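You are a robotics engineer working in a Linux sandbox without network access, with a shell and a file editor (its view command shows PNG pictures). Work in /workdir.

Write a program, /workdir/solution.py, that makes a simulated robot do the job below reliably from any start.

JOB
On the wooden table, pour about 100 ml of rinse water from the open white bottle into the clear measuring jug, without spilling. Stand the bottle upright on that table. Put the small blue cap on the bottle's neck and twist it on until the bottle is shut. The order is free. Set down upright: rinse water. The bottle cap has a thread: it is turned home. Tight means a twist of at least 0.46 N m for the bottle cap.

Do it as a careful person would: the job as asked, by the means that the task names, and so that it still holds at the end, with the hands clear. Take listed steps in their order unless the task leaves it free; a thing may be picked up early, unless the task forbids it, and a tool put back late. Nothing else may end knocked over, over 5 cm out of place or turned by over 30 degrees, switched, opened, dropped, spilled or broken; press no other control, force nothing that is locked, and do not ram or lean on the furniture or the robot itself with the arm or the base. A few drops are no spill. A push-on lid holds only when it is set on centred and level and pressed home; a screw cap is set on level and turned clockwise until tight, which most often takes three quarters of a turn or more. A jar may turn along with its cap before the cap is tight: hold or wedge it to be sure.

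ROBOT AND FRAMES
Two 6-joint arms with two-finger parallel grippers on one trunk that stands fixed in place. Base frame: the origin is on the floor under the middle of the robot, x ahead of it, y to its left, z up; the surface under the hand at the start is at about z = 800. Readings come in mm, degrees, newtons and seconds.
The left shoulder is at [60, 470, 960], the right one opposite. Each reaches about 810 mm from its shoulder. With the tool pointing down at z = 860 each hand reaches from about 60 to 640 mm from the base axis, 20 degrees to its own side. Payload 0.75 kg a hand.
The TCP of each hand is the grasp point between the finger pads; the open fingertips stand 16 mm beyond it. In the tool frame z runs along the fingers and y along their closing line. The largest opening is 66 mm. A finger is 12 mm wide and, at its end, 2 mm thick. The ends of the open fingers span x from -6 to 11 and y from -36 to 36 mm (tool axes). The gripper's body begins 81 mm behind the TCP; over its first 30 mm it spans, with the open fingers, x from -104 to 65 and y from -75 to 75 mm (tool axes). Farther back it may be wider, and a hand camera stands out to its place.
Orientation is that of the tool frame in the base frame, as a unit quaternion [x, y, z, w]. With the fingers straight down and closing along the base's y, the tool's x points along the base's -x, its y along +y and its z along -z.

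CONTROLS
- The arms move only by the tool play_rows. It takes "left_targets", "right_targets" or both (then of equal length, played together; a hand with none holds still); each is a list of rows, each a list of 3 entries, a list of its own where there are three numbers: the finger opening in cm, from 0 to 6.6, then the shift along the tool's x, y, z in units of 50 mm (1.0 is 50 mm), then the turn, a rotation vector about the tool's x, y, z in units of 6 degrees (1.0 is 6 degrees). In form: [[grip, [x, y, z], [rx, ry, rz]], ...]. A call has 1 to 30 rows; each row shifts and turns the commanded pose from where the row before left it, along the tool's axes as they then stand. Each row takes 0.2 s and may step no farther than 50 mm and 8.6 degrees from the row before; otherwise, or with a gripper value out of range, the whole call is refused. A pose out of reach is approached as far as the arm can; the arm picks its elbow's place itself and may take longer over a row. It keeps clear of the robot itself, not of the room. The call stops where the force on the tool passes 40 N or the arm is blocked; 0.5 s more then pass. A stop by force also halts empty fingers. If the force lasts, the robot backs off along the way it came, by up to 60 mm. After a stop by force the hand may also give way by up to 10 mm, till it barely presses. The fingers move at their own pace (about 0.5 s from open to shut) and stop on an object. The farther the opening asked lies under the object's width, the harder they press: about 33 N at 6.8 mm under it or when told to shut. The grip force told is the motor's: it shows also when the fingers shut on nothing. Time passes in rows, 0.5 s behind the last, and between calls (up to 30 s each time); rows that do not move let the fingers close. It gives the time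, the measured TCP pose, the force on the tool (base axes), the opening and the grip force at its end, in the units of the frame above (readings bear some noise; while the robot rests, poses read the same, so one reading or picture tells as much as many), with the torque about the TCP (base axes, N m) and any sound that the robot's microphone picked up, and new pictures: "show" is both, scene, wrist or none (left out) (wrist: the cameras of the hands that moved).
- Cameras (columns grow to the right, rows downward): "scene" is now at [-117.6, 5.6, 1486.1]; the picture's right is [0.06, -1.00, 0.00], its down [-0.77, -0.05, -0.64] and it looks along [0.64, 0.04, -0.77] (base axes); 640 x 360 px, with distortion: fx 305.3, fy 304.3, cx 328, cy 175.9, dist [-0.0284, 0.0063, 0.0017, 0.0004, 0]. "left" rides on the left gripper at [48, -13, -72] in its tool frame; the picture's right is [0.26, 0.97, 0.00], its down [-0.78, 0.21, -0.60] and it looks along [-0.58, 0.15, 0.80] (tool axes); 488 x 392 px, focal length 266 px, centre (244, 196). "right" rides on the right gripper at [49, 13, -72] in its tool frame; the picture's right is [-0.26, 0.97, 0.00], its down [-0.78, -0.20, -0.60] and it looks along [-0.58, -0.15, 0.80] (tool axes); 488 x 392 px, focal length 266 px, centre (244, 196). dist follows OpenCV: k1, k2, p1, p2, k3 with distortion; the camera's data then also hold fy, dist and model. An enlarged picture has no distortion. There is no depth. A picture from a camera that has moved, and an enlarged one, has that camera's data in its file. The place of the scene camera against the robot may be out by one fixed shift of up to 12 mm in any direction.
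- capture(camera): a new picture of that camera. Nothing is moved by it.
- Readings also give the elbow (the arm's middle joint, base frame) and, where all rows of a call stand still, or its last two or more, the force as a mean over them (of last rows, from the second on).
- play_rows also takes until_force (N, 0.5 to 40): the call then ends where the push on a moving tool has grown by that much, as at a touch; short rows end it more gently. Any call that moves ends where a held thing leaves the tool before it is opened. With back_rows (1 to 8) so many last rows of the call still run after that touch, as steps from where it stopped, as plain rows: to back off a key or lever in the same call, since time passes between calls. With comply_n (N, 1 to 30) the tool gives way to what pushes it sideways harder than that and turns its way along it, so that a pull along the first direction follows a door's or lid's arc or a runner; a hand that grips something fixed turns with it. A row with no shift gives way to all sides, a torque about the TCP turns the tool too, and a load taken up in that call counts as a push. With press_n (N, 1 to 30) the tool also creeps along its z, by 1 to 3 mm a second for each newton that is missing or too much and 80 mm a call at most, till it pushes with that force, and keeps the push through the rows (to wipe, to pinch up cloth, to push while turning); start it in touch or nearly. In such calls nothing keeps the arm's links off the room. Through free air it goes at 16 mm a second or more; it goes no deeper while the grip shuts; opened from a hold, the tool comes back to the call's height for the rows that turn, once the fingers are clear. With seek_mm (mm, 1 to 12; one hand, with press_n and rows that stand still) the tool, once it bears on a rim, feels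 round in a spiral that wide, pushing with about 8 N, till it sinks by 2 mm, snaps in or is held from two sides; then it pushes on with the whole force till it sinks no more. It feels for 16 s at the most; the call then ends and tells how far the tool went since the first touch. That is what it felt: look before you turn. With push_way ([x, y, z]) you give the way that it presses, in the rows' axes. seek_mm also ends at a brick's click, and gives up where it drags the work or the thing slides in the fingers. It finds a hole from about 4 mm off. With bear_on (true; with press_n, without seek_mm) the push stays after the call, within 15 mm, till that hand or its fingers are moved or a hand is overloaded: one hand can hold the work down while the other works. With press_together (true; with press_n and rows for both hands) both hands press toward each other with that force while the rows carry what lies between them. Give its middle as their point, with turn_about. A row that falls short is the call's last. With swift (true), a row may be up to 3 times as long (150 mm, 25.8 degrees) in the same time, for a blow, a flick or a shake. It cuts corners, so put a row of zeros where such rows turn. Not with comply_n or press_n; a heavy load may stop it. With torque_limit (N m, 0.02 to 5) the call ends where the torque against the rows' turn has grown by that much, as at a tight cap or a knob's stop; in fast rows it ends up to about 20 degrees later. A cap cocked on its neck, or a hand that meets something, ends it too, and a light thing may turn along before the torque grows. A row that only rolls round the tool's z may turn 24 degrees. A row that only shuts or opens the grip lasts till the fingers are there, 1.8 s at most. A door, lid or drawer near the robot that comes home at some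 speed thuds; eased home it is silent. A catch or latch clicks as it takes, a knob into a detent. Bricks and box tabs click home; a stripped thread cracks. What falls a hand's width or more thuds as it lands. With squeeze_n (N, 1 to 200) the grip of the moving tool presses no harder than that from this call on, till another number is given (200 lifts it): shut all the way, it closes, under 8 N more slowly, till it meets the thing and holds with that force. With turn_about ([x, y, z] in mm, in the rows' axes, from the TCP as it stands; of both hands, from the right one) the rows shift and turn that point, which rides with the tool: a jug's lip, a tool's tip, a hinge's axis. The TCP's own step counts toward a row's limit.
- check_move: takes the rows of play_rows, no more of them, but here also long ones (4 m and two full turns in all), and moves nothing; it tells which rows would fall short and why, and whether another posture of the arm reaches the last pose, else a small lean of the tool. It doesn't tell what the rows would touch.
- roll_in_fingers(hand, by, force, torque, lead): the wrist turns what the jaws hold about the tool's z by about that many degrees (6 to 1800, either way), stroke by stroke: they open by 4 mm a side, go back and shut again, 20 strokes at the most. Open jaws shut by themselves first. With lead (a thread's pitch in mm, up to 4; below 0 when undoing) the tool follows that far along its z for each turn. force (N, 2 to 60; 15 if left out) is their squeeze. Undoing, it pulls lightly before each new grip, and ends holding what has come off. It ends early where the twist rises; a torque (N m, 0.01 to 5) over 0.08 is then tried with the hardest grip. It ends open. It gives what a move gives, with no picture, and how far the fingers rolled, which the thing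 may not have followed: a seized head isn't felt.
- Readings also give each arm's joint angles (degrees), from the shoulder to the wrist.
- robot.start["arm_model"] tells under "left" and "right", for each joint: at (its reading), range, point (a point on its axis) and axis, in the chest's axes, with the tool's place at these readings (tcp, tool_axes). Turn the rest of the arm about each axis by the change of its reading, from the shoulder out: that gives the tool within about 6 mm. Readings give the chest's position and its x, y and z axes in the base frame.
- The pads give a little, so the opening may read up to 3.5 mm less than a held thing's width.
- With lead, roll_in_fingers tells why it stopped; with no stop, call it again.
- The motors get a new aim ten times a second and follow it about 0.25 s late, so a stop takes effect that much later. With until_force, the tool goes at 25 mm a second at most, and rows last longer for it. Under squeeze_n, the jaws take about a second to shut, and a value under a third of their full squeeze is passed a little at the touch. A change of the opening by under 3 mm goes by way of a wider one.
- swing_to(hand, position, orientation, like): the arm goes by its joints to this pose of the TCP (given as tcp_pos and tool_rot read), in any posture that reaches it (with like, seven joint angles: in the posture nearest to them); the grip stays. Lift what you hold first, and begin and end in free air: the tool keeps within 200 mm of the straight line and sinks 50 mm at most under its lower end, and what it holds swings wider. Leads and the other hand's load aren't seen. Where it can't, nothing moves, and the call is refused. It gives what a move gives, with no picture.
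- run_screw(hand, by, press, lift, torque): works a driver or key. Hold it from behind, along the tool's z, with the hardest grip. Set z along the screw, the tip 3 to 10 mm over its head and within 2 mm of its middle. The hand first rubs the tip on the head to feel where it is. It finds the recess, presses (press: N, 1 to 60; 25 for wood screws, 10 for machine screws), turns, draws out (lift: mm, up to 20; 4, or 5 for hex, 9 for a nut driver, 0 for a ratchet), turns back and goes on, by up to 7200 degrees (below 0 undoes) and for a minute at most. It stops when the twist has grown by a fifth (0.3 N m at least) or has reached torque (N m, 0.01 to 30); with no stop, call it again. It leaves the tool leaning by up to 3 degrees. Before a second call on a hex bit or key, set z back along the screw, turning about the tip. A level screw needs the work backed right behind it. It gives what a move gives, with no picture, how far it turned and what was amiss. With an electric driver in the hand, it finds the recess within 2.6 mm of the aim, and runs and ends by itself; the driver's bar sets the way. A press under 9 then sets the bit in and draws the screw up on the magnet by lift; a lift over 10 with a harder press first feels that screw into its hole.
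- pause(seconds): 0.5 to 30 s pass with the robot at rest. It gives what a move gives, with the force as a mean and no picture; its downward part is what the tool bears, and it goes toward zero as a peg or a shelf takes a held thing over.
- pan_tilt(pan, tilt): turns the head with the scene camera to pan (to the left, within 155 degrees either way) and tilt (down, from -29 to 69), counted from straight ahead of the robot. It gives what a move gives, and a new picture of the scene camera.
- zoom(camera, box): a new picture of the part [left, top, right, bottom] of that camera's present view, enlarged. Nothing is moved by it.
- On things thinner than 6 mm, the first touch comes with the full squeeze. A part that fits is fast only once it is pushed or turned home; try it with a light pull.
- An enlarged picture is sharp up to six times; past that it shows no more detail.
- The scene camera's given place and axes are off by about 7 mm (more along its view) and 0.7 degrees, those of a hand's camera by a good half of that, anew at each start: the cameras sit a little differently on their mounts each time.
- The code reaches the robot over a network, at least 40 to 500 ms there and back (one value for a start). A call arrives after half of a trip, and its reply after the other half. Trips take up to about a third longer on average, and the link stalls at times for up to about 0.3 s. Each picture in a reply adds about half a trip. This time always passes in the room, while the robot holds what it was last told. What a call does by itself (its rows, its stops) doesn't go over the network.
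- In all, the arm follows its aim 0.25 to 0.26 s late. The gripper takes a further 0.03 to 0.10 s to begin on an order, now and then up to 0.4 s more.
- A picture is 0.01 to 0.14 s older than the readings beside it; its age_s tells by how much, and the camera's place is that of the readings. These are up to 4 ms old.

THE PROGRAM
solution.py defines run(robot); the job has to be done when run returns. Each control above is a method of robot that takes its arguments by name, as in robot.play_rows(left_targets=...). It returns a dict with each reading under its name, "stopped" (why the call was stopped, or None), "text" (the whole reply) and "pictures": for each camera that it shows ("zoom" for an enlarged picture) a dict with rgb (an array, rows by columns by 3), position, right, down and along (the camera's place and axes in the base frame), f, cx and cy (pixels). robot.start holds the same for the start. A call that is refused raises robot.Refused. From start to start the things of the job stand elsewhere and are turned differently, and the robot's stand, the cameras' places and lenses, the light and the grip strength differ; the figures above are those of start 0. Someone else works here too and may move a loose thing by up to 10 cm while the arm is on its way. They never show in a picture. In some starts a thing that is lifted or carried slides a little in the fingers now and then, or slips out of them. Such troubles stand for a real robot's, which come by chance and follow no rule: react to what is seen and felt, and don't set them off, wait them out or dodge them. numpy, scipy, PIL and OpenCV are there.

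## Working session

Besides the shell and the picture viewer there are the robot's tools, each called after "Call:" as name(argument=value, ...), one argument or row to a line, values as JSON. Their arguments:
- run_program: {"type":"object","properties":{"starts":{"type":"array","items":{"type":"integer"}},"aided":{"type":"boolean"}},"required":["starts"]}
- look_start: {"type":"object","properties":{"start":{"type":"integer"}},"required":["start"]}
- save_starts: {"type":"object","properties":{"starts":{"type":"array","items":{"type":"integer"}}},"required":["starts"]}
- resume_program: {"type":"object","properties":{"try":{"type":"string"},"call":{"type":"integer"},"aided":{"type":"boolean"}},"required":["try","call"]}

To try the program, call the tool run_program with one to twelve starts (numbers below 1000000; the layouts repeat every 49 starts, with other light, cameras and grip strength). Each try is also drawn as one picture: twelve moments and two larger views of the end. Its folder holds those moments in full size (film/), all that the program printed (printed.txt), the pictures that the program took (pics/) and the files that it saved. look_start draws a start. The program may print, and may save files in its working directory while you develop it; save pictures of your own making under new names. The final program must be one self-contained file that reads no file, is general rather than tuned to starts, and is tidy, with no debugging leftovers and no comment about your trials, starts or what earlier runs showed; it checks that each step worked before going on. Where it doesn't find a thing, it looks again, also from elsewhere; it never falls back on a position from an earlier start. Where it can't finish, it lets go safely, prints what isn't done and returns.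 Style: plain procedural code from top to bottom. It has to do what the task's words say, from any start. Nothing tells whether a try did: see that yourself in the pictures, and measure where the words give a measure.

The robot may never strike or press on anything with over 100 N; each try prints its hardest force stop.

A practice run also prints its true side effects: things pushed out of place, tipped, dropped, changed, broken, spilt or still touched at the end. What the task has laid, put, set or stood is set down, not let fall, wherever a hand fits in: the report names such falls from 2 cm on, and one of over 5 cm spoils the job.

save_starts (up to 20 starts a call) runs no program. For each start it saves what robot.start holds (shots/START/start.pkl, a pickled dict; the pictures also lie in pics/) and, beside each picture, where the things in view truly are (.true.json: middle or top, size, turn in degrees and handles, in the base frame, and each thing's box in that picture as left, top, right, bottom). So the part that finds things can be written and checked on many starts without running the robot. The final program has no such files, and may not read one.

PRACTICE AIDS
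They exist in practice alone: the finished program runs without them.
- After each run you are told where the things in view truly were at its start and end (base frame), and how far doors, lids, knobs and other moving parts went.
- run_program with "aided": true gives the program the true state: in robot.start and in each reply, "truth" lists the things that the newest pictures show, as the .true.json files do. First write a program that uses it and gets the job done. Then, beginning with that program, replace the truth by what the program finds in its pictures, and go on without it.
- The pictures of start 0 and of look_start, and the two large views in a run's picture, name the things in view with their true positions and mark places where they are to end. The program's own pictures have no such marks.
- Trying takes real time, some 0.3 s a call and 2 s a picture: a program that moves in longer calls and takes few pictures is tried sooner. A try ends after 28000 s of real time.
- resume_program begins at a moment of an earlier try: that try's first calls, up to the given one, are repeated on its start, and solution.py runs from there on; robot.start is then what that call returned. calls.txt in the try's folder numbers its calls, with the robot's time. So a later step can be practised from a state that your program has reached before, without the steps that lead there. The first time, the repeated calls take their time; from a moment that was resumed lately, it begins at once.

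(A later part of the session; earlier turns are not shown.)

```bash
cd /workdir/dev; cat p7*.py
```

```text
# ---------------------------------------------------------------- planning grips, carries and the pour

# Heights of the TCP over the table, for a hand that comes from the side and for one that points down.
NECK_GRIP, SHOULDER_GRIP, OVER_MOUTH, HIGH = 171.0, 145.0, 216.0, 325.0
CAP_GRIP, OVER_NECK = 18.5, 250.0
# How far the tool can lean either way with its fingers at the table.
LEAN_BACK, LEAN_FORTH = -38.0, 50.0
CARRY_LIFT = 22.0
# The axes of a bottle that is held from the side, and where its mouth is in a fresh grip, in the tool frame.
HELD_AXES = from_side(0).T
HELD_MOUTH = X * (BOTTLE_HEIGHT - NECK_GRIP)
# The mouth's distance from the jug's axis, its height and the bottle's tilt, on the way to the pour.
POUR_WAY = UPRIGHT, HALFWAY, WAITING, STEEPEST = ((160, BOTTLE_HEIGHT + CARRY_LIFT, 0), (115, 246, 45), (22, 242, 72),
                                                  (20, 238, 88))
CAN_LIFT = 0.45
# A place that both hands reach with ease.
MIDWAY = np.array([420.0, 40, TABLE])


def side_approach(place, yaw, height=NECK_GRIP):
    """Tool poses that come down on a standing bottle: high over it, just over it and round it."""
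    axes = from_side(yaw)
    return [(place + Z * HIGH - toward(yaw) * 40, axes), (place + Z * OVER_MOUTH, axes), (place + Z * height, axes)]


def top_approach(hand, place, yaw, lean):
    """Tool poses that come down on the cap."""
    outward, axes = toward(heading(place - SHOULDER[hand])), from_above(yaw, lean)
    return [(place + Z * OVER_NECK - outward * 80, axes), (place + Z * 65, axes),
            (place + Z * (CAP_GRIP + lean / 15), axes)]


def carry_pose(place, yaw, lift, mouth=HELD_MOUTH):
    """The tool pose that holds the bottle upright, so far above a place."""
    axes = from_side(yaw)
    return place + Z * (BOTTLE_HEIGHT + lift) - axes @ mouth, axes


def pour_poses(jug, plan, steps, mouth=HELD_MOUTH):
    """Tool poses that tilt the bottle toward the jug. The fingers stay level, or it would pivot between them."""
    way, poses = toward(plan.yaw + 90 * plan.sense), []
    for back, height, tilt in steps:
        axes = turn(np.cross(Z, way) * tilt) @ from_side(plan.yaw)
        poses.append((jug + Z * height - way * back - axes @ mouth, axes))
    return poses


def strength(hand, tcp, axes):
    """How easily the shoulder bears the bottle in a pose, from 0 to 1."""
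    wrist, middle = tcp - axes[:, 2] * WRIST_TO_TCP, tcp - axes[:, 0] * 103
    return min((1240 - distance(wrist, SHOULDER[hand]) - distance(middle, SHOULDER[hand])) / 130, 1.0)


def by_ease(options):
    return sorted((option for option in options if option.ease > 0), key=lambda option: -option.ease)


def easiest(options):
    return next(iter(by_ease(options)), SimpleNamespace(ease=0.0))


def yaws_for(hand, place):
    return heading(place - SHOULDER[hand]) + np.arange(-90, 91, 10)


def side_grips(job, hand, place, height=NECK_GRIP):
    """The side grips that a hand can take of the bottle at a place, the easiest first."""
    posts = posts_but(job.places, "bottle")
    return by_ease(SimpleNamespace(ease=ease(job, hand, side_approach(place, yaw, height), posts), place=place, yaw=yaw)
                   for yaw in yaws_for(hand, place))


def is_free(job, thing, place):
    """Whether a thing can be set down at a place."""
    return on_table(job, place, 65) and all(distance(place, taken) > WRAPS[thing][0][0] + WRAPS[name][0][0] + 20
                                            for name, taken in job.places.items() if name != thing)


def free_places(job, thing, near):
    nearest = max(job.table[:, 0].min() + 75, 260)
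    grid = (np.array([x, y, TABLE]) for x in np.arange(nearest, 640, 40) for y in range(-200, 400, 40))
    return sorted((place for place in grid if is_free(job, thing, place)), key=lambda place: distance(place, near))


def best_watcher(job, hand, poses, options):
    """(clearness, camera, posture of the free arm) for watching the jug while a hand waits between two shots."""
    swept = np.vstack([arm_balls(hand, q, 32) for q in coarse_path(hand, poses)])
    waiting = posture(hand, *poses[2])
    hiding = np.vstack([arm_balls(hand, waiting, 32), carried_balls(hand, waiting, HELD_MOUTH)])
    return max(((min(clear_view(option.lens, job.places["jug"], np.vstack([hiding, option.in_way])),
                     (gap_between(option.balls, swept) - 30) / 20), option.camera, option.q)
                for option in options if option.camera == "scene" or gap_between(option.balls, swept) > 30),
               key=lambda choice: choice[0])


def pours(job, hand):
    """The ways in which a hand can pour, each with the place at which the bottle is still upright."""
    jug, posts, plans = job.places["jug"], posts_but(job.places, "bottle"), []
    cameras = watchers(job, other(hand))
    for yaw in yaws_for(hand, jug):
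        for sense in (1, -1):
            plan = SimpleNamespace(place=jug - toward(yaw + 90 * sense) * UPRIGHT[0], yaw=yaw, sense=sense)
            poses = pour_poses(jug, plan, POUR_WAY)
            score = min(ease(job, hand, side_approach(plan.place, yaw), posts),
                        ease(job, hand, poses, posts, HELD_MOUTH))
            if score > 0 and is_free(job, "bottle", plan.place):
                clearness, plan.watcher, plan.watching = best_watcher(job, hand, poses, cameras)
                weakest = min(strength(hand, *pose) for pose in poses)
                plan.ease = min(score / 0.3, 0.7 + 0.3 * score, weakest / 0.7) * np.clip(0.6 + clearness / 2, 0.3, 1)
                log('    way', hand, round(yaw), sense, round(score, 2), 'clear', round(clearness, 2), plan.watcher, 'weakest', round(weakest, 2))
                plans.append(plan)
    return by_ease(plans)


def best_carry(job, hand, grips, ends):
    """The easiest carry from one of some grips to one of some ends, even if the bottle should trail on the table."""
    best, posts = easiest([]), posts_but(job.places, "bottle")
    carries = []
    for grip in grips:
        lifted = strength(hand, *carry_pose(grip.place, grip.yaw, 0)) > CAN_LIFT
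        start = min(grip.ease, 1 if lifted else 0.5) ** 0.5
        carries += [SimpleNamespace(ease=start * end.ease * (1 - abs(grip.yaw - end.yaw) / 600),
                                    hand=hand, grip=grip, end=end) for end in ends]
    for plan in by_ease(carries)[:150]:
        if plan.ease <= best.ease:
            break
        poses = [carry_pose(stop.place, stop.yaw, 0) for stop in (plan.grip, plan.end)]
        plan.ease *= min(ease(job, hand, poses, posts, HELD_MOUTH) / 0.5, 1)
        best = easiest([best, plan])
    return best


def plan_move(job, grips, merit):
    """The easiest carry, from the hands' given grips, to a free place that has merit for what comes next."""
    best = easiest([])
    for place in free_places(job, "bottle", job.places["bottle"]):
        ends = {hand: side_grips(job, hand, place) for hand in grips if grips[hand]}
        for hand in ends:
            for end in ends[hand]:
                end.ease = min(end.ease, strength(hand, *carry_pose(place, end.yaw, 0)) / CAN_LIFT - 0.5)
        if easiest(end for hand in ends for end in ends[hand]).ease > best.ease:
            value = merit(place)
            for hand in ends:
                for end in ends[hand]:
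                    end.ease = min(end.ease, value)
                best = easiest([best, best_carry(job, hand, grips[hand], by_ease(ends[hand]))])
        if best.ease > 0.65:
            break
    return best


def cap_grips(job, hand, places, lean=0, beside=None):
    """The grips that a hand can take of the cap from above, the easiest first."""
    cap, posts = places["cap"], posts_but(places, "cap")
    yaws = heading(cap - SHOULDER[hand]) + (np.arange(150, -151, -50) if lean == 0 else np.zeros(1))
    return by_ease(SimpleNamespace(ease=ease(job, hand, top_approach(hand, cap, yaw, lean), posts, beside=beside),
                                   hand=hand, yaw=yaw, lean=lean) for yaw in yaws)


def cap_merit(job, hand, place):
    """How well a place suits the cap: a hand has to grip it from above, on its own side and out of the other's way."""
    return min((-SIDE[hand] * place[1] - 110) / 100, easiest(cap_grips(job, hand, {"cap": place})).ease)


def tipping_pose(place, yaw, lean, height, middle=Z * 9):
    """The tool pose that holds the cap's middle, given in the tool frame, so far above a place."""
    return place + Z * height - from_above(yaw, lean) @ middle, from_above(yaw, lean)


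def tipping_grip(job, hand, place):
    """The easiest grip of the cap at a place from which the hand can tip it onto its edge."""
    posts = posts_but(job.places, "cap")
    return easiest(SimpleNamespace(hand=hand, yaw=yaw, lean=LEAN_BACK, ease=ease(
        job, hand, top_approach(hand, place, yaw, LEAN_BACK) + [tipping_pose(place, yaw, LEAN_FORTH, 19)], posts))
        for yaw in range(0, 360, 15))


def any_cap_grip(job, hand, places):
    return easiest(grip for lean in (0, 15, 28) for grip in cap_grips(job, hand, places, lean))


def by_room(job):
    """The hands, the one that is farther from the jug first."""
    return sorted(HANDS, key=lambda hand: -distance(SHOULDER[hand], job.places["jug"]))


def plan_cap_move(job, merit):
    """A grip of the cap, and poses that carry it low over the table to a place with merit; None if there are none."""
    start, posts = job.places["cap"], posts_but(job.places, "cap")
    for hand in by_room(job):
        grip = any_cap_grip(job, hand, job.places)
        for place in free_places(job, "cap", start) if grip.ease > 0 else []:
            way = [(stop + Z * 45, from_above(grip.yaw, grip.lean)) for stop in (start, place)]
            if (ease(job, hand, way, posts) > 0 and merit(hand, place) > 0.8
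                    and easiest(cap_grips(job, hand, {**job.places, "cap": place})).ease > 0.8):
                return grip, way
    return None


def plan_capping(job, place):
    """The easiest pair of grips, one of the bottle at a place and one of the cap, for shutting the bottle."""
    plans = []
    for capper in HANDS:
        holder, reach = other(capper), min((505 - distance(place, SHOULDER[capper])) / 30, 1)
        for hold in side_grips(job, holder, place, SHOULDER_GRIP)[:2] if reach > 0 else []:
            holding = arm_balls(holder, posture(holder, *side_approach(place, hold.yaw, SHOULDER_GRIP)[-1]))
            grips = cap_grips(job, capper, {**job.places, "bottle": place}, beside=holding)
            # A wrist that is turned back before the grip makes the cap's way through the air short.
            grip = max(grips, key=lambda grip: (min(grip.ease, 0.4), grip.yaw), default=easiest([]))
            plans.append(SimpleNamespace(ease=min(reach, 1.5 * hold.ease, 4 * grip.ease), hold=hold, grip=grip))
    return easiest(plans)
```

```bash
cd /workdir/dev; cat p8*.py
```

```text
# ---------------------------------------------------------------- handling the bottle

def rise_clear(job, hand):
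    """Open the hand, and lift it above everything on the table."""
    job.arms[hand].mouth = job.arms[hand].cap = None
    set_grip(job, hand, WIDE_OPEN)
    tcp, axes = tool_pose(job, hand)
    if axes[2, 2] < -0.5:
        clear = tcp + Z * 40
        high = np.r_[tcp[:2], max(TABLE + OVER_NECK, clear[2])] - toward(heading(tcp - SHOULDER[hand])) * 80
    else:
        clear = np.r_[tcp[:2], max(TABLE + OVER_MOUTH, tcp[2])]
        high = np.r_[tcp[:2], TABLE + HIGH] - toward(heading(axes[:, 2])) * 40
    glide(job, hand, [(clear, axes)], mm=12, free=False)
    glide(job, hand, [(high, axes)])


def reach_round_bottle(job, hand, yaw, height):
    """Come down on the bottle, watching it, until the fingers are round it at a height. False if things have moved."""
    arm, axes = job.arms[hand], from_side(yaw)
    travel(job, hand, posture(hand, *side_approach(job.places["bottle"], yaw)[0]))
    if has_moved(job, "jug") or has_moved(job, "cap"):
        return False
    mouth = sight(job, hand, "bottle", np.r_[job.places["bottle"][:2], arm.table + BOTTLE_HEIGHT], 0.5)
    if mouth is None:
        return False
    for level, within in ((OVER_MOUTH, 3.0), (NECK_GRIP, 1.5)):
        goal = mouth + Z * (level - BOTTLE_HEIGHT)
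        glide(job, hand, [(goal, axes)], mm=15)
        settle(job, hand, goal, axes, within)
        mouth = sight(job, hand, "bottle", mouth, 2.0)
        if mouth is None:
            rise_clear(job, hand)
            return False
    job.places["bottle"], arm.table = np.r_[mouth[:2], TABLE], mouth[2] - BOTTLE_HEIGHT
    for level in (NECK_GRIP + height) / 2, height:
        settle(job, hand, mouth + Z * (level - BOTTLE_HEIGHT), axes, 1.2, tries=5)
    return True


def slide_in_fingers(job, hand):
    """Note where the bottle now sits in the hand. Returns how far it has slid down."""
    arm = job.arms[hand]
    tcp, axes = tool_pose(job, hand)
    guess = arm.mouth * X
    view = look_at(job, hand, tcp + axes @ (guess - X * 18), 42)
    view = placed(view, HELD_AXES.T @ (arm.eye - guess), HELD_AXES.T @ arm.eye_axes)
    pose, share = best_fit(view, held_ring_edges, [[0, 0, -slide, 0, 0] for slide in (0, 14)], [0.5, 1.5, 10, 0.5, 0.5],
                           (12, 4, 1.5, 0.7))
    keep('held', hand, view, pose, share)
    if share > 0.4:
        arm.mouth = guess + HELD_AXES @ pose[:3]
    else:
        wait(job, 0.5)
        if opening(job, hand) < 29:
            # The fingers are on the very rim.
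            arm.mouth = -3 * X
    log('  in hand', hand, round(share, 2), pose.round(1), 'slide', round(HELD_MOUTH[0] - arm.mouth[0], 1), 'opening', opening(job, hand), job.now['clock'])
    return HELD_MOUTH[0] - arm.mouth[0]


def held_at(job, hand, yaw, lift):
    """The tool pose that holds the bottle upright, so far above its place on the table."""
    arm = job.arms[hand]
    return carry_pose(np.r_[job.places["bottle"][:2], arm.table], yaw, lift, arm.mouth)


def set_down(job, hand):
    """Lower the bottle, upright, until the table bears it, and let go."""
    yaw = heading(tool_pose(job, hand)[1][:, 2])
    if tool_pose(job, hand)[0][2] > held_at(job, hand, yaw, 12)[0][2]:
        glide(job, hand, [held_at(job, hand, yaw, 9)], mm=8)
        settle(job, hand, *held_at(job, hand, yaw, 8), 3.0, tries=3)
    for depth in (6, 11, 16, 21):
        stopped = glide(job, hand, [held_at(job, hand, yaw, -depth)], mm=4, free=False)
        above = tool_pose(job, hand)[0][2] - held_at(job, hand, yaw, 0)[0][2]
        log('  down', depth, round(above, 1))
        if stopped or above + depth > 8 and above < 4:
            break
    rise_clear(job, hand)


def carry_on(job, plan):
    """Carry the held bottle low over the table, in stages. False if it has slid and was set down again.

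    Where the arm is too far stretched to lift the bottle, it trails lightly on the table.
    """
    hand, start = plan.hand, job.places["bottle"]
    stages = int(distance(start, plan.end.place) / 100) + 1
    for stage in range(stages + 1):
        job.places["bottle"] = start + (plan.end.place - start) * stage / stages
        tcp, axes = held_at(job, hand, plan.grip.yaw + (plan.end.yaw - plan.grip.yaw) * stage / stages, CARRY_LIFT)
        lifted = strength(hand, tcp, axes) > CAN_LIFT
        for attempt in range(3):
            glide(job, hand, [(tcp, axes)], mm=15 if stage and not attempt else 8, degrees=5, free=lifted)
            log('  carried', stage, lifted, (tool_pose(job, hand)[0] - tcp).round(1))
            if slide_in_fingers(job, hand) > 8:
                job.places["bottle"] = np.r_[tool_pose(job, hand)[0][:2], TABLE]
                set_down(job, hand)
                return False
            if not lifted or tool_pose(job, hand)[0][2] > tcp[2] - 6:
                break
    return True


def carry(job, plan):
    """Pick the bottle up by its neck and carry it as planned. False if it is not held at the end."""
    hand = plan.hand
    if not reach_round_bottle(job, hand, plan.grip.yaw, NECK_GRIP):
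        return False
    set_grip(job, hand, 0)
    log('gripped', hand, opening(job, hand), job.now[hand + '_grasp_force'], job.now['clock'])
    if 28.5 < opening(job, hand) < 32.5:
        job.arms[hand].mouth = HELD_MOUTH
        if abs(slide_in_fingers(job, hand)) <= 3 and not has_moved(job, "jug"):
            return carry_on(job, plan)
    rise_clear(job, hand)
    return False


def improve_place(job, merit):
    """Move the bottle if its place has little merit (0 to 1) and there is a better one. Returns whether it tried."""
    start = job.places["bottle"]
    present = merit(start)
    if present > 0.3:
        return False
    grips = {hand: side_grips(job, hand, start) for hand in HANDS}
    plan = plan_move(job, grips, merit)
    if max(plan.ease, present) <= 0:
        plan = plan_move(job, grips, lambda place: (distance(start, MIDWAY) - distance(place, MIDWAY) - 30) / 150)
    log('move', present, plan)
    if plan.ease > 1.5 * present and carry(job, plan):
        set_down(job, plan.hand)
    return plan.ease > 1.5 * present


# ---------------------------------------------------------------- pouring

WANTED_ML = 100.0
# The bottle sags differently in each grip, so a new grip starts at a tilt at which no grip gives too much.
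FIRST_TILT, SAFE_TILT = 81.5, 82.6
SHOT_SECONDS, MOST_SHOTS = 3.0, 24
# The bottle gives so much for each further degree of tilt, and so much more whenever it is tilted again.
ML_PER_DEGREE, ML_PER_SHOT = 14.5, 7.0


def measure_shot(job, camera):
    """Note what the jug holds after the last shot, once the water is still. False if the camera does not show it."""
    readings = []
    for count in range(6):
        wait(job, 1.5)
        jug = job.places["jug"]
        view = look_at(job, camera, jug + Z * 10, 65)
        share, _, ml = fit_water(view, jug)
        log('  level', camera, _.round(1), round(ml, 1), round(share, 2), job.now['clock'])
        keep('level', camera, view, jug, _, share, ml)
        if share > 0.5:
            readings.append(max(ml, 0))
        elif fit_jug_foot(view, jug)[0] > 0.7:
            readings.append(0)
        if len(readings) > 1 and abs(readings[-1] - readings[-2]) < 3 or count == 2 and not readings:
            break
    if readings:
        job.shots[-1].ml = np.mean(readings[-2:])
    log('SHOT', job.shots)
    return bool(readings)


def enough_poured(job):
    return bool(job.shots) and (job.shots[-1].ml or 0) > 0.94 * WANTED_ML


def next_tilt(shots):
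    """The tilt for the next shot, from what the last ones left in the jug."""
    if not shots:
        return FIRST_TILT
    last = shots[-1]
    if last.cut_short:
        return last.tilt
    was_dry = len(shots) > 1 and last.ml < shots[-2].ml + 3
    more = (WANTED_ML - last.ml - ML_PER_SHOT) / ML_PER_DEGREE
    return min(last.tilt + np.clip(more, 0.7 if was_dry else 0.1, 3.8), STEEPEST[2])


def tilt_of(job, hand):
    return np.degrees(np.arccos(tool_pose(job, hand)[1][2, 0]))


def pour_shot(job, hand, sense, tilt):
    """Roll the bottle to a tilt for a moment, or only until the fingers feel it slide."""
    width = opening(job, hand)
    roll(job, hand, sense * (tilt_of(job, hand) - tilt), 2.0)
    end = job.now["clock"] + SHOT_SECONDS
    while job.now["clock"] < end and opening(job, hand) > width - 0.6:
        log('    at', round(tilt_of(job, hand), 2), opening(job, hand), job.now['clock'])
        if tilt_of(job, hand) < tilt - 0.25:
            roll(job, hand, sense * (tilt_of(job, hand) - tilt) * 0.6)
        else:
            wait(job, 0.5)
    log('  tilted', round(tilt, 2), round(tilt_of(job, hand), 2), (tool_pose(job, hand)[0] - job.places['jug']).round(1), width, opening(job, hand), job.now['clock'])
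    job.shots.append(SimpleNamespace(tilt=tilt_of(job, hand), cut_short=job.now["clock"] < end, ml=None))
    roll(job, hand, sense * (tilt_of(job, hand) - WAITING[2]), 4.0)


def swing_bottle(job, hand, poses):
    """Move the held bottle through poses. The strain of a stretched arm may read as a push: it then goes on slowly."""
    for pose in poses:
        if all(glide(job, hand, [pose], mm=mm, degrees=4) for mm in (11, 6, 3, 3, 3, 3)):
            raise GiveUp(f"the {hand} arm was blocked")
        log('  swung', (tool_pose(job, hand)[0] - pose[0]).round(1), job.now[hand + '_contact_force'])


def draw_back(job, hand, plan, halfway):
    """Bring the tilted bottle back from the jug to its place, upright.

    The shoulder of a stretched arm cannot lift it. There the wrist alone swivels it closer first.
    """
    tcp, axes = tool_pose(job, hand)
    wrist, upright = tcp - axes[:, 2] * WRIST_TO_TCP, held_at(job, hand, plan.yaw, CARRY_LIFT)
    turns = [turn(Z * -plan.sense * 33 * t) @ axes @ turn(Z * plan.sense * 27 * t) for t in eased(9)]
    swivel = [(wrist + turned[:, 2] * WRIST_TO_TCP, turned) for turned in turns]
    log('  draw back', round(strength(hand, tcp, axes), 2), ease(job, hand, swivel[4:] + [upright], posts_but(job.places, "bottle"), job.arms[hand].mouth, other_balls(job, hand)))
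    if strength(hand, tcp, axes) < 0.9 and ease(job, hand, swivel[4:] + [upright], posts_but(job.places, "bottle"),
                                                job.arms[hand].mouth, other_balls(job, hand)) > 0:
        follow(job, hand, [joints(job, hand)] + [posture(hand, *pose) for pose in swivel])
    else:
        swing_bottle(job, hand, [halfway])
    swing_bottle(job, hand, [upright])


def pour_shots(job, hand, plan, attempt):
    """Pour shot by shot until the jug holds enough, or until the grip or the jug has shifted."""
    jug, arm = job.places["jug"], job.arms[hand]

    def ready(most_slide, jug_must_show):
        return (slide_in_fingers(job, hand) < most_slide + attempt / 4 and (locate(job, "jug") or not jug_must_show)
                and distance(job.places["jug"], jug) < MOVED)

    travel(job, other(hand), plan.watching)
    if not ready(3.0, False):
        return
    halfway, waiting = pour_poses(np.r_[jug[:2], arm.table], plan, [HALFWAY, WAITING], arm.mouth)
    swing_bottle(job, hand, [halfway, waiting])
    settle(job, hand, *waiting, 7.0, tries=3)
    steepest = SAFE_TILT
    while not enough_poured(job) and len(job.shots) < MOST_SHOTS and ready(4.2, attempt % 2 == 0):
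        pour_shot(job, hand, plan.sense, min(next_tilt(job.shots), steepest))
        steepest = STEEPEST[2]
        if not measure_shot(job, plan.watcher):
            break
    draw_back(job, hand, plan, halfway)


def pour_water(job):
    """Pour the water and stand the bottle down again, if possible where it can be capped."""
    for attempt in range(20):
        find(job, "bottle", "jug")
        if job.shots and job.shots[-1].ml is None and not (
                measure_shot(job, "scene") or look_around(job, job.places["jug"], partial(measure_shot, job))):
            raise GiveUp("the water in the jug could not be measured")
        if enough_poured(job):
            return
        ways = {hand: pours(job, hand) for hand in HANDS}
        best = easiest(ways["left"] + ways["right"])
        if best.ease <= 0 or len(job.shots) >= MOST_SHOTS:
            break

        def plan_from(place):
            return easiest(best_carry(job, hand, side_grips(job, hand, place), ways[hand])
                           for hand in HANDS if ways[hand])

        if not improve_place(job, lambda place: plan_from(place).ease / best.ease):
            plan = plan_from(job.places["bottle"])
            log('pour plan', plan, job.now['clock'])
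            if plan.ease <= 0:
                raise GiveUp("no hand can bring the bottle to the jug")
            if carry(job, plan):
                pour_shots(job, plan.hand, plan.end, attempt)
                park(job, [other(plan.hand)])
                if enough_poured(job):
                    return stand_for_capping(job, plan.hand, plan.end)
                stand_clear_of_jug(job, plan.hand, plan.end)
    raise GiveUp("the water could not be poured into the jug")


def stand_clear_of_jug(job, hand, held):
    """Set the held bottle down where it is, or farther from the jug if that has been moved close to it."""
    jug, start = job.places["jug"], SimpleNamespace(place=held.place, yaw=held.yaw)
    end = SimpleNamespace(place=held.place + unit(held.place - jug) * max(UPRIGHT[0] - distance(held.place, jug), 0),
                          yaw=held.yaw)
    if distance(start.place, end.place) < MOVED or not on_table(job, end.place, 45):
        slide_in_fingers(job, hand)
        set_down(job, hand)
    elif carry_on(job, SimpleNamespace(hand=hand, grip=start, end=end)):
        set_down(job, hand)


def stand_for_capping(job, hand, held):
    """Set the held bottle down, at a place that suits the capping if the hand can reach one."""
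    grip = SimpleNamespace(ease=1.0, place=held.place, yaw=held.yaw)
    plan = plan_move(job, {hand: [grip]}, lambda place: plan_capping(job, place).ease)
    log('stand', plan)
    if carry_on(job, plan if plan.ease > 0 else SimpleNamespace(hand=hand, grip=grip, end=grip)):
        set_down(job, hand)
```

```bash
cd /workdir/dev; cat p9*.py
```

```text
# ---------------------------------------------------------------- capping

# How far below the rim the cap's open side is at least once the cap is seated.
SEATED = 6.0
# Twists in N m: the one to stop at, and the least that counts as tight with the friction of the wrist in it.
FIRM_TWIST, LEAST_TWIST = 0.78, 0.6
# A cap that gets tight within a smaller turn is cocked.
LEAST_TURN = 170.0


def cap_in_fingers(job, hand):
    """Note where the cap sits in the hand. Returns its pose (open side and lean), None if unclear, and the view."""
    arm = job.arms[hand]
    tcp, axes = tool_pose(job, hand)
    guess = tcp + axes @ arm.cap
    view = look_at(job, hand, guess, 36)
    lean = np.degrees([axes[1, 2], -axes[0, 2]])
    starts = [np.r_[guess + axes[:, 2] * slide, lean + axes[:2, 1] * pivot] for slide in (0, 7) for pivot in (0, -7, 7)]
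    pose, share = best_fit(view, held_cap_edges, starts, [5, 5, 5, 8, 8], (5, 2, 0.7, 0.5))
    log('  cap in hand', round(share, 2), (axes.T @ (pose[:3] - tcp)).round(1), 'lean', pose[3:].round(1), 'pivot', (axes[:2, :2].T @ (pose[3:] - lean)).round(1), opening(job, hand), job.now['clock'])
    keep('cap', hand, view, pose, share)
    if share < 0.35:
        wait(job, 0.5)
        return None, view
    arm.cap = axes.T @ (pose[:3] - tcp)
    return pose, view


def grips_cap(job, hand):
    """Shut the fingers. Returns whether they have met the cap."""
    set_grip(job, hand, 0)
    log('cap gripped', opening(job, hand), job.now['clock'])
    return 34 < opening(job, hand) < 39


def close_on_cap(job, grip):
    """Come down on the cap, watching it, and grip it. False if things have moved, or if it was missed."""
    hand, planned = grip.hand, job.places["cap"]
    over, (near, axes), (at, _) = top_approach(hand, planned, grip.yaw, grip.lean)
    travel(job, hand, posture(hand, *over))
    if any(has_moved(job, thing) for thing in ("cap", "jug", "bottle")):
        return False
    cap = np.r_[planned[:2], job.arms[hand].table]
    for goal, within in ((near, 2.5), (at + Z * 12, 1.2)):
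        glide(job, hand, [(goal + cap - planned, axes)], mm=20)
        settle(job, hand, goal + cap - planned, axes, within, tries=5)
        cap = sight(job, hand, "cap", cap, 2.0)
        if cap is None:
            rise_clear(job, hand)
            return False
    job.cap_upturned = lies_open_side_up(look_at(job, hand, cap + Z * 8, 42), cap)
    log('upturned', job.cap_upturned)
    settle(job, hand, at + cap - planned, axes, 1.2)
    if np.linalg.norm(tool_pose(job, hand)[0] - (at + cap - planned)) > 4 or not grips_cap(job, hand):
        rise_clear(job, hand)
        return False
    arm, (tcp, axes) = job.arms[hand], tool_pose(job, hand)
    arm.cap, arm.table, job.places["cap"], job.cap_grip = axes.T @ (cap - tcp), cap[2], np.r_[cap[:2], TABLE], grip
    return True


def lift_off(job, hand):
    """Lift the held cap off the neck. False, with the hand down again, if the thread has caught it.

    The bottle then comes up with the cap, and spreads or lifts the fingers that hold its shoulder.
    """
    arm, holder, (tcp, axes) = job.arms[hand], other(hand), tool_pose(job, hand)
    width, height = opening(job, holder), tool_pose(job, holder)[0][2]
    for level in np.arange(tcp[2] + 5, arm.table + BOTTLE_HEIGHT + arm.cap[2] + 18, 5):
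        stopped = glide(job, hand, [(np.r_[tcp[:2], level], axes)], mm=5, free=False)
        log('  lift', round(level - tcp[2]), round(tool_pose(job, hand)[0][2] - tcp[2], 1), round(opening(job, holder) - width, 1), round(tool_pose(job, holder)[0][2] - height, 1), job.now[hand + '_contact_force'], job.now[holder + '_contact_force'])
        if stopped or opening(job, holder) > width + 2 or tool_pose(job, holder)[0][2] > height + 3:
            glide(job, hand, [(tcp - Z * 4, axes)], mm=5, free=False)
            return False
    return True


def lay_cap(job, hand):
    """Bring the cap down to its place on the table and let go, or leave it on the neck if it is caught there."""
    arm, (tcp, axes) = job.arms[hand], tool_pose(job, hand)
    if distance(tcp, job.places["bottle"]) < 30:
        if not lift_off(job, hand):
            return release(job, hand)
        glide(job, hand, [(np.r_[tcp[:2], TABLE + OVER_NECK], axes)], mm=10, free=False)
    if tcp[2] > TABLE + 120:
        over, (near, axes), _ = top_approach(hand, job.places["cap"], job.cap_grip.yaw, job.cap_grip.lean)
        travel(job, hand, posture(hand, *over))
        glide(job, hand, [(near, axes)], mm=20)
    tcp = np.r_[job.places["cap"][:2], arm.table] - axes @ arm.cap
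    glide(job, hand, [(tcp + Z * 12, axes)], mm=15)
    settle(job, hand, tcp + Z * 8, axes, 2.5, tries=3)
    glide(job, hand, [(tcp - Z * 4, axes)], mm=4, free=False)
    rise_clear(job, hand)


def turn_cap_over(job, grip):
    """Stand a cap that lies open side up on its edge, take a new grip of it, and tip it on over."""
    hand, arm = grip.hand, job.arms[grip.hand]
    log('turn over', grip, job.now['clock'])
    if not close_on_cap(job, grip):
        return
    pose = partial(tipping_pose, np.r_[job.places["cap"][:2], arm.table], grip.yaw)
    middle, arm.cap = arm.cap + from_above(grip.yaw, LEAN_BACK)[2] * 8, None
    if job.cap_upturned:
        glide(job, hand, [pose(LEAN_BACK, 35, middle), pose(LEAN_FORTH, 35, middle)], mm=10)
        settle(job, hand, *pose(LEAN_FORTH, 26, middle), tries=4)
        glide(job, hand, [pose(LEAN_FORTH, 16, middle)], mm=3, free=False)
        log('  on edge', pose_error(job, hand, *pose(LEAN_FORTH, 19, middle), np.zeros(3)).round(1), opening(job, hand)); keep('flip', look(job, hand))
        set_grip(job, hand, 46)
        glide(job, hand, [pose(LEAN_FORTH, 21), pose(LEAN_BACK, 19)], mm=5, degrees=4)
        settle(job, hand, *pose(LEAN_BACK, 19))
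        keep('flip', look(job, hand))
        if grips_cap(job, hand):
            log('  regripped', opening(job, hand))
            glide(job, hand, [pose(LEAN_BACK, 30), pose(LEAN_BACK + 70, 30)], mm=10)
            glide(job, hand, [pose(LEAN_BACK + 70, 12)], mm=3, free=False)
            log('  tipped', pose_error(job, hand, *pose(LEAN_BACK + 70, 14), np.zeros(3)).round(1), opening(job, hand)); keep('flip', look(job, hand))
        job.cap_upturned = False
    rise_clear(job, hand)


def move_cap(job, merit):
    """Carry the cap to a place that has merit for a hand. Returns whether there was a way to try."""
    plan = plan_cap_move(job, merit)
    log('fetch', plan and (plan[0], plan[1][1][0]))
    if plan is not None and close_on_cap(job, plan[0]):
        grip, way = plan
        glide(job, grip.hand, way, mm=15)
        job.places["cap"] = np.r_[way[1][0][:2], TABLE]
        cap_in_fingers(job, grip.hand)
        lay_cap(job, grip.hand)
    return plan is not None


def fetch_cap(job):
    """Find all three things, and bring the cap to where a hand can pick it up, with its open side down."""
    for _ in range(10):
        find(job, "bottle", "jug", "cap")
        place = job.places["cap"]
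        if job.cap_upturned:
            grip = easiest(tipping_grip(job, hand, place) for hand in HANDS)
            if grip.ease > 0.15:
                turn_cap_over(job, grip)
            elif not move_cap(job, lambda hand, place: tipping_grip(job, hand, place).ease):
                raise GiveUp("the cap lies open side up, and there is no room to turn it over")
        elif any(cap_merit(job, hand, place) > 0.15 for hand in HANDS) or not move_cap(job, partial(cap_merit, job)):
            return
    raise GiveUp("the cap could not be laid ready")


def clear_cap_away(job):
    """Carry a cap that lies where the bottle is needed far out to the side, moving the bottle off it first."""
    for _ in range(4):
        if improve_place(job, lambda place: any_cap_grip(job, by_room(job)[0], {**job.places, "bottle": place}).ease):
            find(job, "bottle", "cap")
        elif move_cap(job, lambda hand, place: -SIDE[hand] * place[1] / 390):
            return
    raise GiveUp("the hands cannot get at both the cap and the bottle")


def cap_over_neck(job, hand, mouth):
    """The bottle's mouth, from the same picture as the held cap's place; None if either is not found."""
    cap, view = cap_in_fingers(job, hand)
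    if cap is None:
        return None
    hiding = [cap[:3] + CAP @ leaning(cap[3:]).T]
    pose, share = fit_outline(view, partial(ring_edges, hidden_by=hiding), np.r_[mouth, 0, 0], [10, 10, 2, 0.3, 0.3],
                              (14, 6, 2, 0.7, 0.5))
    log('  neck', round(share, 2), pose[:3].round(1), 'cap-neck', (cap[:3] - pose[:3]).round(1))
    return pose[:3] if share > 0.4 else None


def grip_anew(job, hand):
    """Let the cap settle on the neck, take a full and level grip of it, and bear down on it again."""
    arm, (tcp, axes) = job.arms[hand], tool_pose(job, hand)
    cap, level, arm.cap = tcp + axes @ arm.cap, from_above(heading(-axes[:, 0])), Z * CAP_GRIP
    set_grip(job, hand, 50)
    settle(job, hand, cap, level, 1.2, arm.cap)
    set_grip(job, hand, 0)
    nudge(job, hand, pose_error(job, hand, cap - Z * 5, level, arm.cap), arm.cap, free=False)
    log('deeper', cap_in_fingers(job, hand)[0])


def seat_cap(job, hand):
    """Hook the held cap over the neck at a slant, level it and push it down. Returns whether it is seated."""
    arm = job.arms[hand]
    mouth = np.r_[job.places["bottle"][:2], arm.table + BOTTLE_HEIGHT]
    level = from_above(heading(-tool_pose(job, hand)[1][:, 0]))
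    slanted, aside = level @ turn(Y * -8), level[:, 0] * 1.5
    for _ in range(4):
        glide(job, hand, [(mouth + aside + Z * 18 - slanted @ arm.cap, slanted)], mm=10)
        for height, within in ((15, 2.5), (5, 1.0), (5, 1.0)):
            settle(job, hand, mouth + aside + Z * height, slanted, within, arm.cap)
            mouth = cap_over_neck(job, hand, mouth)
            if mouth is None:
                return False
        for shift, axes in ((aside - Z * 4, slanted), (-aside - Z * 5, slanted), (-aside / 2 - Z * 8, level),
                            (-Z * 13, level)):
            nudge(job, hand, pose_error(job, hand, mouth + shift, axes, arm.cap), arm.cap, axes is slanted, free=False)
        cap, _ = cap_in_fingers(job, hand)
        log('seated?', None if cap is None else ((cap[:3] - mouth).round(1), cap[3:].round(1)), job.now['clock'])
        seated = cap is not None and mouth[2] - cap[2] > SEATED and np.linalg.norm(cap[3:]) < 8
        if seated and (arm.cap[2] > CAP_GRIP + 2 or np.linalg.norm(cap[3:]) > 3):
            grip_anew(job, hand)
        if seated or not lift_off(job, hand):
            return True
    return False


def twist_of(job, hand):
    """The twist with which the hand turns the cap clockwise, in N m."""
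    return -float(job.now[hand + "_ft_torque"] @ read_pose(job.now, hand)[1][:, 2])


def twist_tight(job, hand):
    """Turn the seated cap clockwise, taking new grips as needed. Returns the twist reached and the angle turned."""
    turned, twists = 0.0, [0.0]
    while turned < 900 and max(twists) < FIRM_TWIST:
        if SIDE[hand] * read_joints(job.now, hand)[5] > 155:
            set_grip(job, hand, 50)
            roll(job, hand, -240)
            set_grip(job, hand, 0)
        step = 5.0 if twists[-1] > 0.25 else 12.0
        roll(job, hand, step)
        turned += step
        twists.append(twist_of(job, hand))
        log('  twist', turned, round(twists[-1], 2), job.now[other(hand) + '_ft_torque'], opening(job, hand), opening(job, other(hand)), (tool_pose(job, hand)[0]).round(1), round(tool_pose(job, other(hand))[0][2], 1))
        if len(twists) > 8 and min(twists[-8:]) > 0.3 and max(twists[-4:]) < max(twists[-8:-4]) + 0.02:
            break
    return max(twists), turned


def hold_bottle(job, hand, yaw):
    """Take a light hold of the standing bottle's shoulder, bearing down so that the fingers do not ride up it."""
    if not reach_round_bottle(job, hand, yaw, SHOULDER_GRIP):
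        return False
    tcp, axes = tool_pose(job, hand)
    set_grip(job, hand, 0, squeeze=8)
    log('holding', hand, opening(job, hand), job.now[hand + '_grasp_force'], round(tool_pose(job, hand)[0][2] - tcp[2], 1))
    glide(job, hand, [(tcp - Z * 18, axes)], mm=5, free=False)
    log('holding', hand, opening(job, hand), job.now[hand + '_grasp_force'], round(tool_pose(job, hand)[0][2] - tcp[2], 1), job.now['clock'])
    if not 40 < opening(job, hand) < WIDE_OPEN - 1.5:
        release(job, hand)
        return False
    return True


def release(job, hand):
    """Stop pressing, open the hand and lift it clear."""
    relax(job, hand)
    rise_clear(job, hand)


def screw_on(job, grip):
    """Pick the cap up, seat it and twist it on. Returns the twist reached, or None with the cap back on the table."""
    hand, arm = grip.hand, job.arms[grip.hand]
    if not close_on_cap(job, grip):
        return None
    over, near, _ = top_approach(hand, job.places["cap"], grip.yaw, 0)
    glide(job, hand, [(near[0] - Z * 20, near[1])], mm=8)
    if not job.cap_upturned and cap_in_fingers(job, hand)[0] is not None and arm.cap[2] < CAP_GRIP + 4:
        glide(job, hand, [near, over], mm=20)
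        above = posture(hand, job.places["bottle"] + Z * OVER_NECK, from_above(0))
        travel(job, hand, np.r_[above[:5], arm.offsets[5] - 160 * SIDE[hand]])
        for _ in range(3):
            if cap_in_fingers(job, hand)[0] is None or not seat_cap(job, hand):
                break
            checkpoint(job, 'seated')
            set_grip(job, other(hand), 0)
            twist, turned = twist_tight(job, hand)
            log('twisted', twist, turned)
            if turned > LEAST_TURN:
                release(job, hand)
                return twist
            roll(job, hand, -turned)
            if not lift_off(job, hand):
                break
    lay_cap(job, hand)
    return None


def cap_is_on(job):
    """Whether a camera shows the cap level and low on the neck of the standing bottle."""
    def shows_cap(camera):
        if not confirm(job, camera, "bottle", job.places["bottle"]):
            return False
        guess = job.places["bottle"] + Z * (BOTTLE_HEIGHT - 11)
        view = look_at(job, camera, guess, 40)
        pose, share = fit_outline(view, cap_edges, [*guess, 0, 0], [1, 1, 4, 2, 2], (5, 3))
        log('final', round(share, 2), (pose[:3] - guess).round(1), pose[3:].round(1))
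        keep('final', view, pose)
        return share > 0.5 and abs(pose[2] - guess[2]) < 5

    find(job, "bottle")
    return shows_cap("scene") or look_around(job, job.places["bottle"] + Z * BOTTLE_HEIGHT, shows_cap)


def shut_bottle(job):
    """Hold the bottle with one hand, and with the other put the cap on and twist it tight."""
    for _ in range(16):
        fetch_cap(job)
        if improve_place(job, lambda place: plan_capping(job, place).ease):
            continue
        plan = plan_capping(job, job.places["bottle"])
        log('cap plan', plan, job.now['clock'])
        if plan.ease <= 0:
            clear_cap_away(job)
        elif hold_bottle(job, other(plan.grip.hand), plan.hold.yaw):
            twist = screw_on(job, plan.grip)
            park(job, [plan.grip.hand])
            release(job, other(plan.grip.hand))
            if twist is not None:
                if twist < LEAST_TWIST or not cap_is_on(job):
                    raise GiveUp("the cap could not be twisted tight")
                return
    raise GiveUp("the cap could not be put on the neck")


# ---------------------------------------------------------------- the job

def new_job(robot):
    start = robot.start
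    return SimpleNamespace(robot=robot, now=start, scene_error=np.zeros(6), places={}, shots=[], cap_upturned=False,
                           arms={hand: new_arm(start, hand) for hand in HANDS},
                           lenses={name: make_view(picture, None, None) for name, picture in start["pictures"].items()})


def let_go(job):
    """Put down what the hands hold, and draw them back."""
    for hand in HANDS:
        if job.arms[hand].cap is not None:
            lay_cap(job, hand)
        elif job.arms[hand].mouth is not None:
            set_down(job, hand)
    for hand in sorted(HANDS, key=lambda hand: -tool_pose(job, hand)[0][2]):
        if job.arms[hand].grip == 0 or tool_pose(job, hand)[0][2] < TABLE + OVER_NECK:
            release(job, hand)
        park(job, [hand])


def persist(job, step):
    """Do a step, and begin it anew whenever something has slipped out of a hand."""
    for _ in range(12):
        try:
            return step(job)
        except Dropped:
            log('DROPPED', job.now['clock'])
            let_go(job)
    raise GiveUp("things kept slipping out of the hand")


def run(robot):
    job = new_job(robot)
    not_done = "the water is not poured and the bottle is not shut"
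    try:
        park(job)
        calibrate(job)
        checkpoint(job, 'calibrated')
        persist(job, fetch_cap)
        persist(job, pour_water)
        checkpoint(job, 'poured')
        not_done = "the bottle is not shut"
        persist(job, shut_bottle)
        print(f"Done: about {job.shots[-1].ml:.0f} ml are poured, the bottle stands upright and its cap is tight.")
    except (GiveUp, robot.Refused) as reason:
        print(f"Not done: {not_done}, because {reason}.")
        try:
            persist(job, let_go)
        except (GiveUp, robot.Refused) as reason:
            print(f"The hands could not be cleared, because {reason}.")
```

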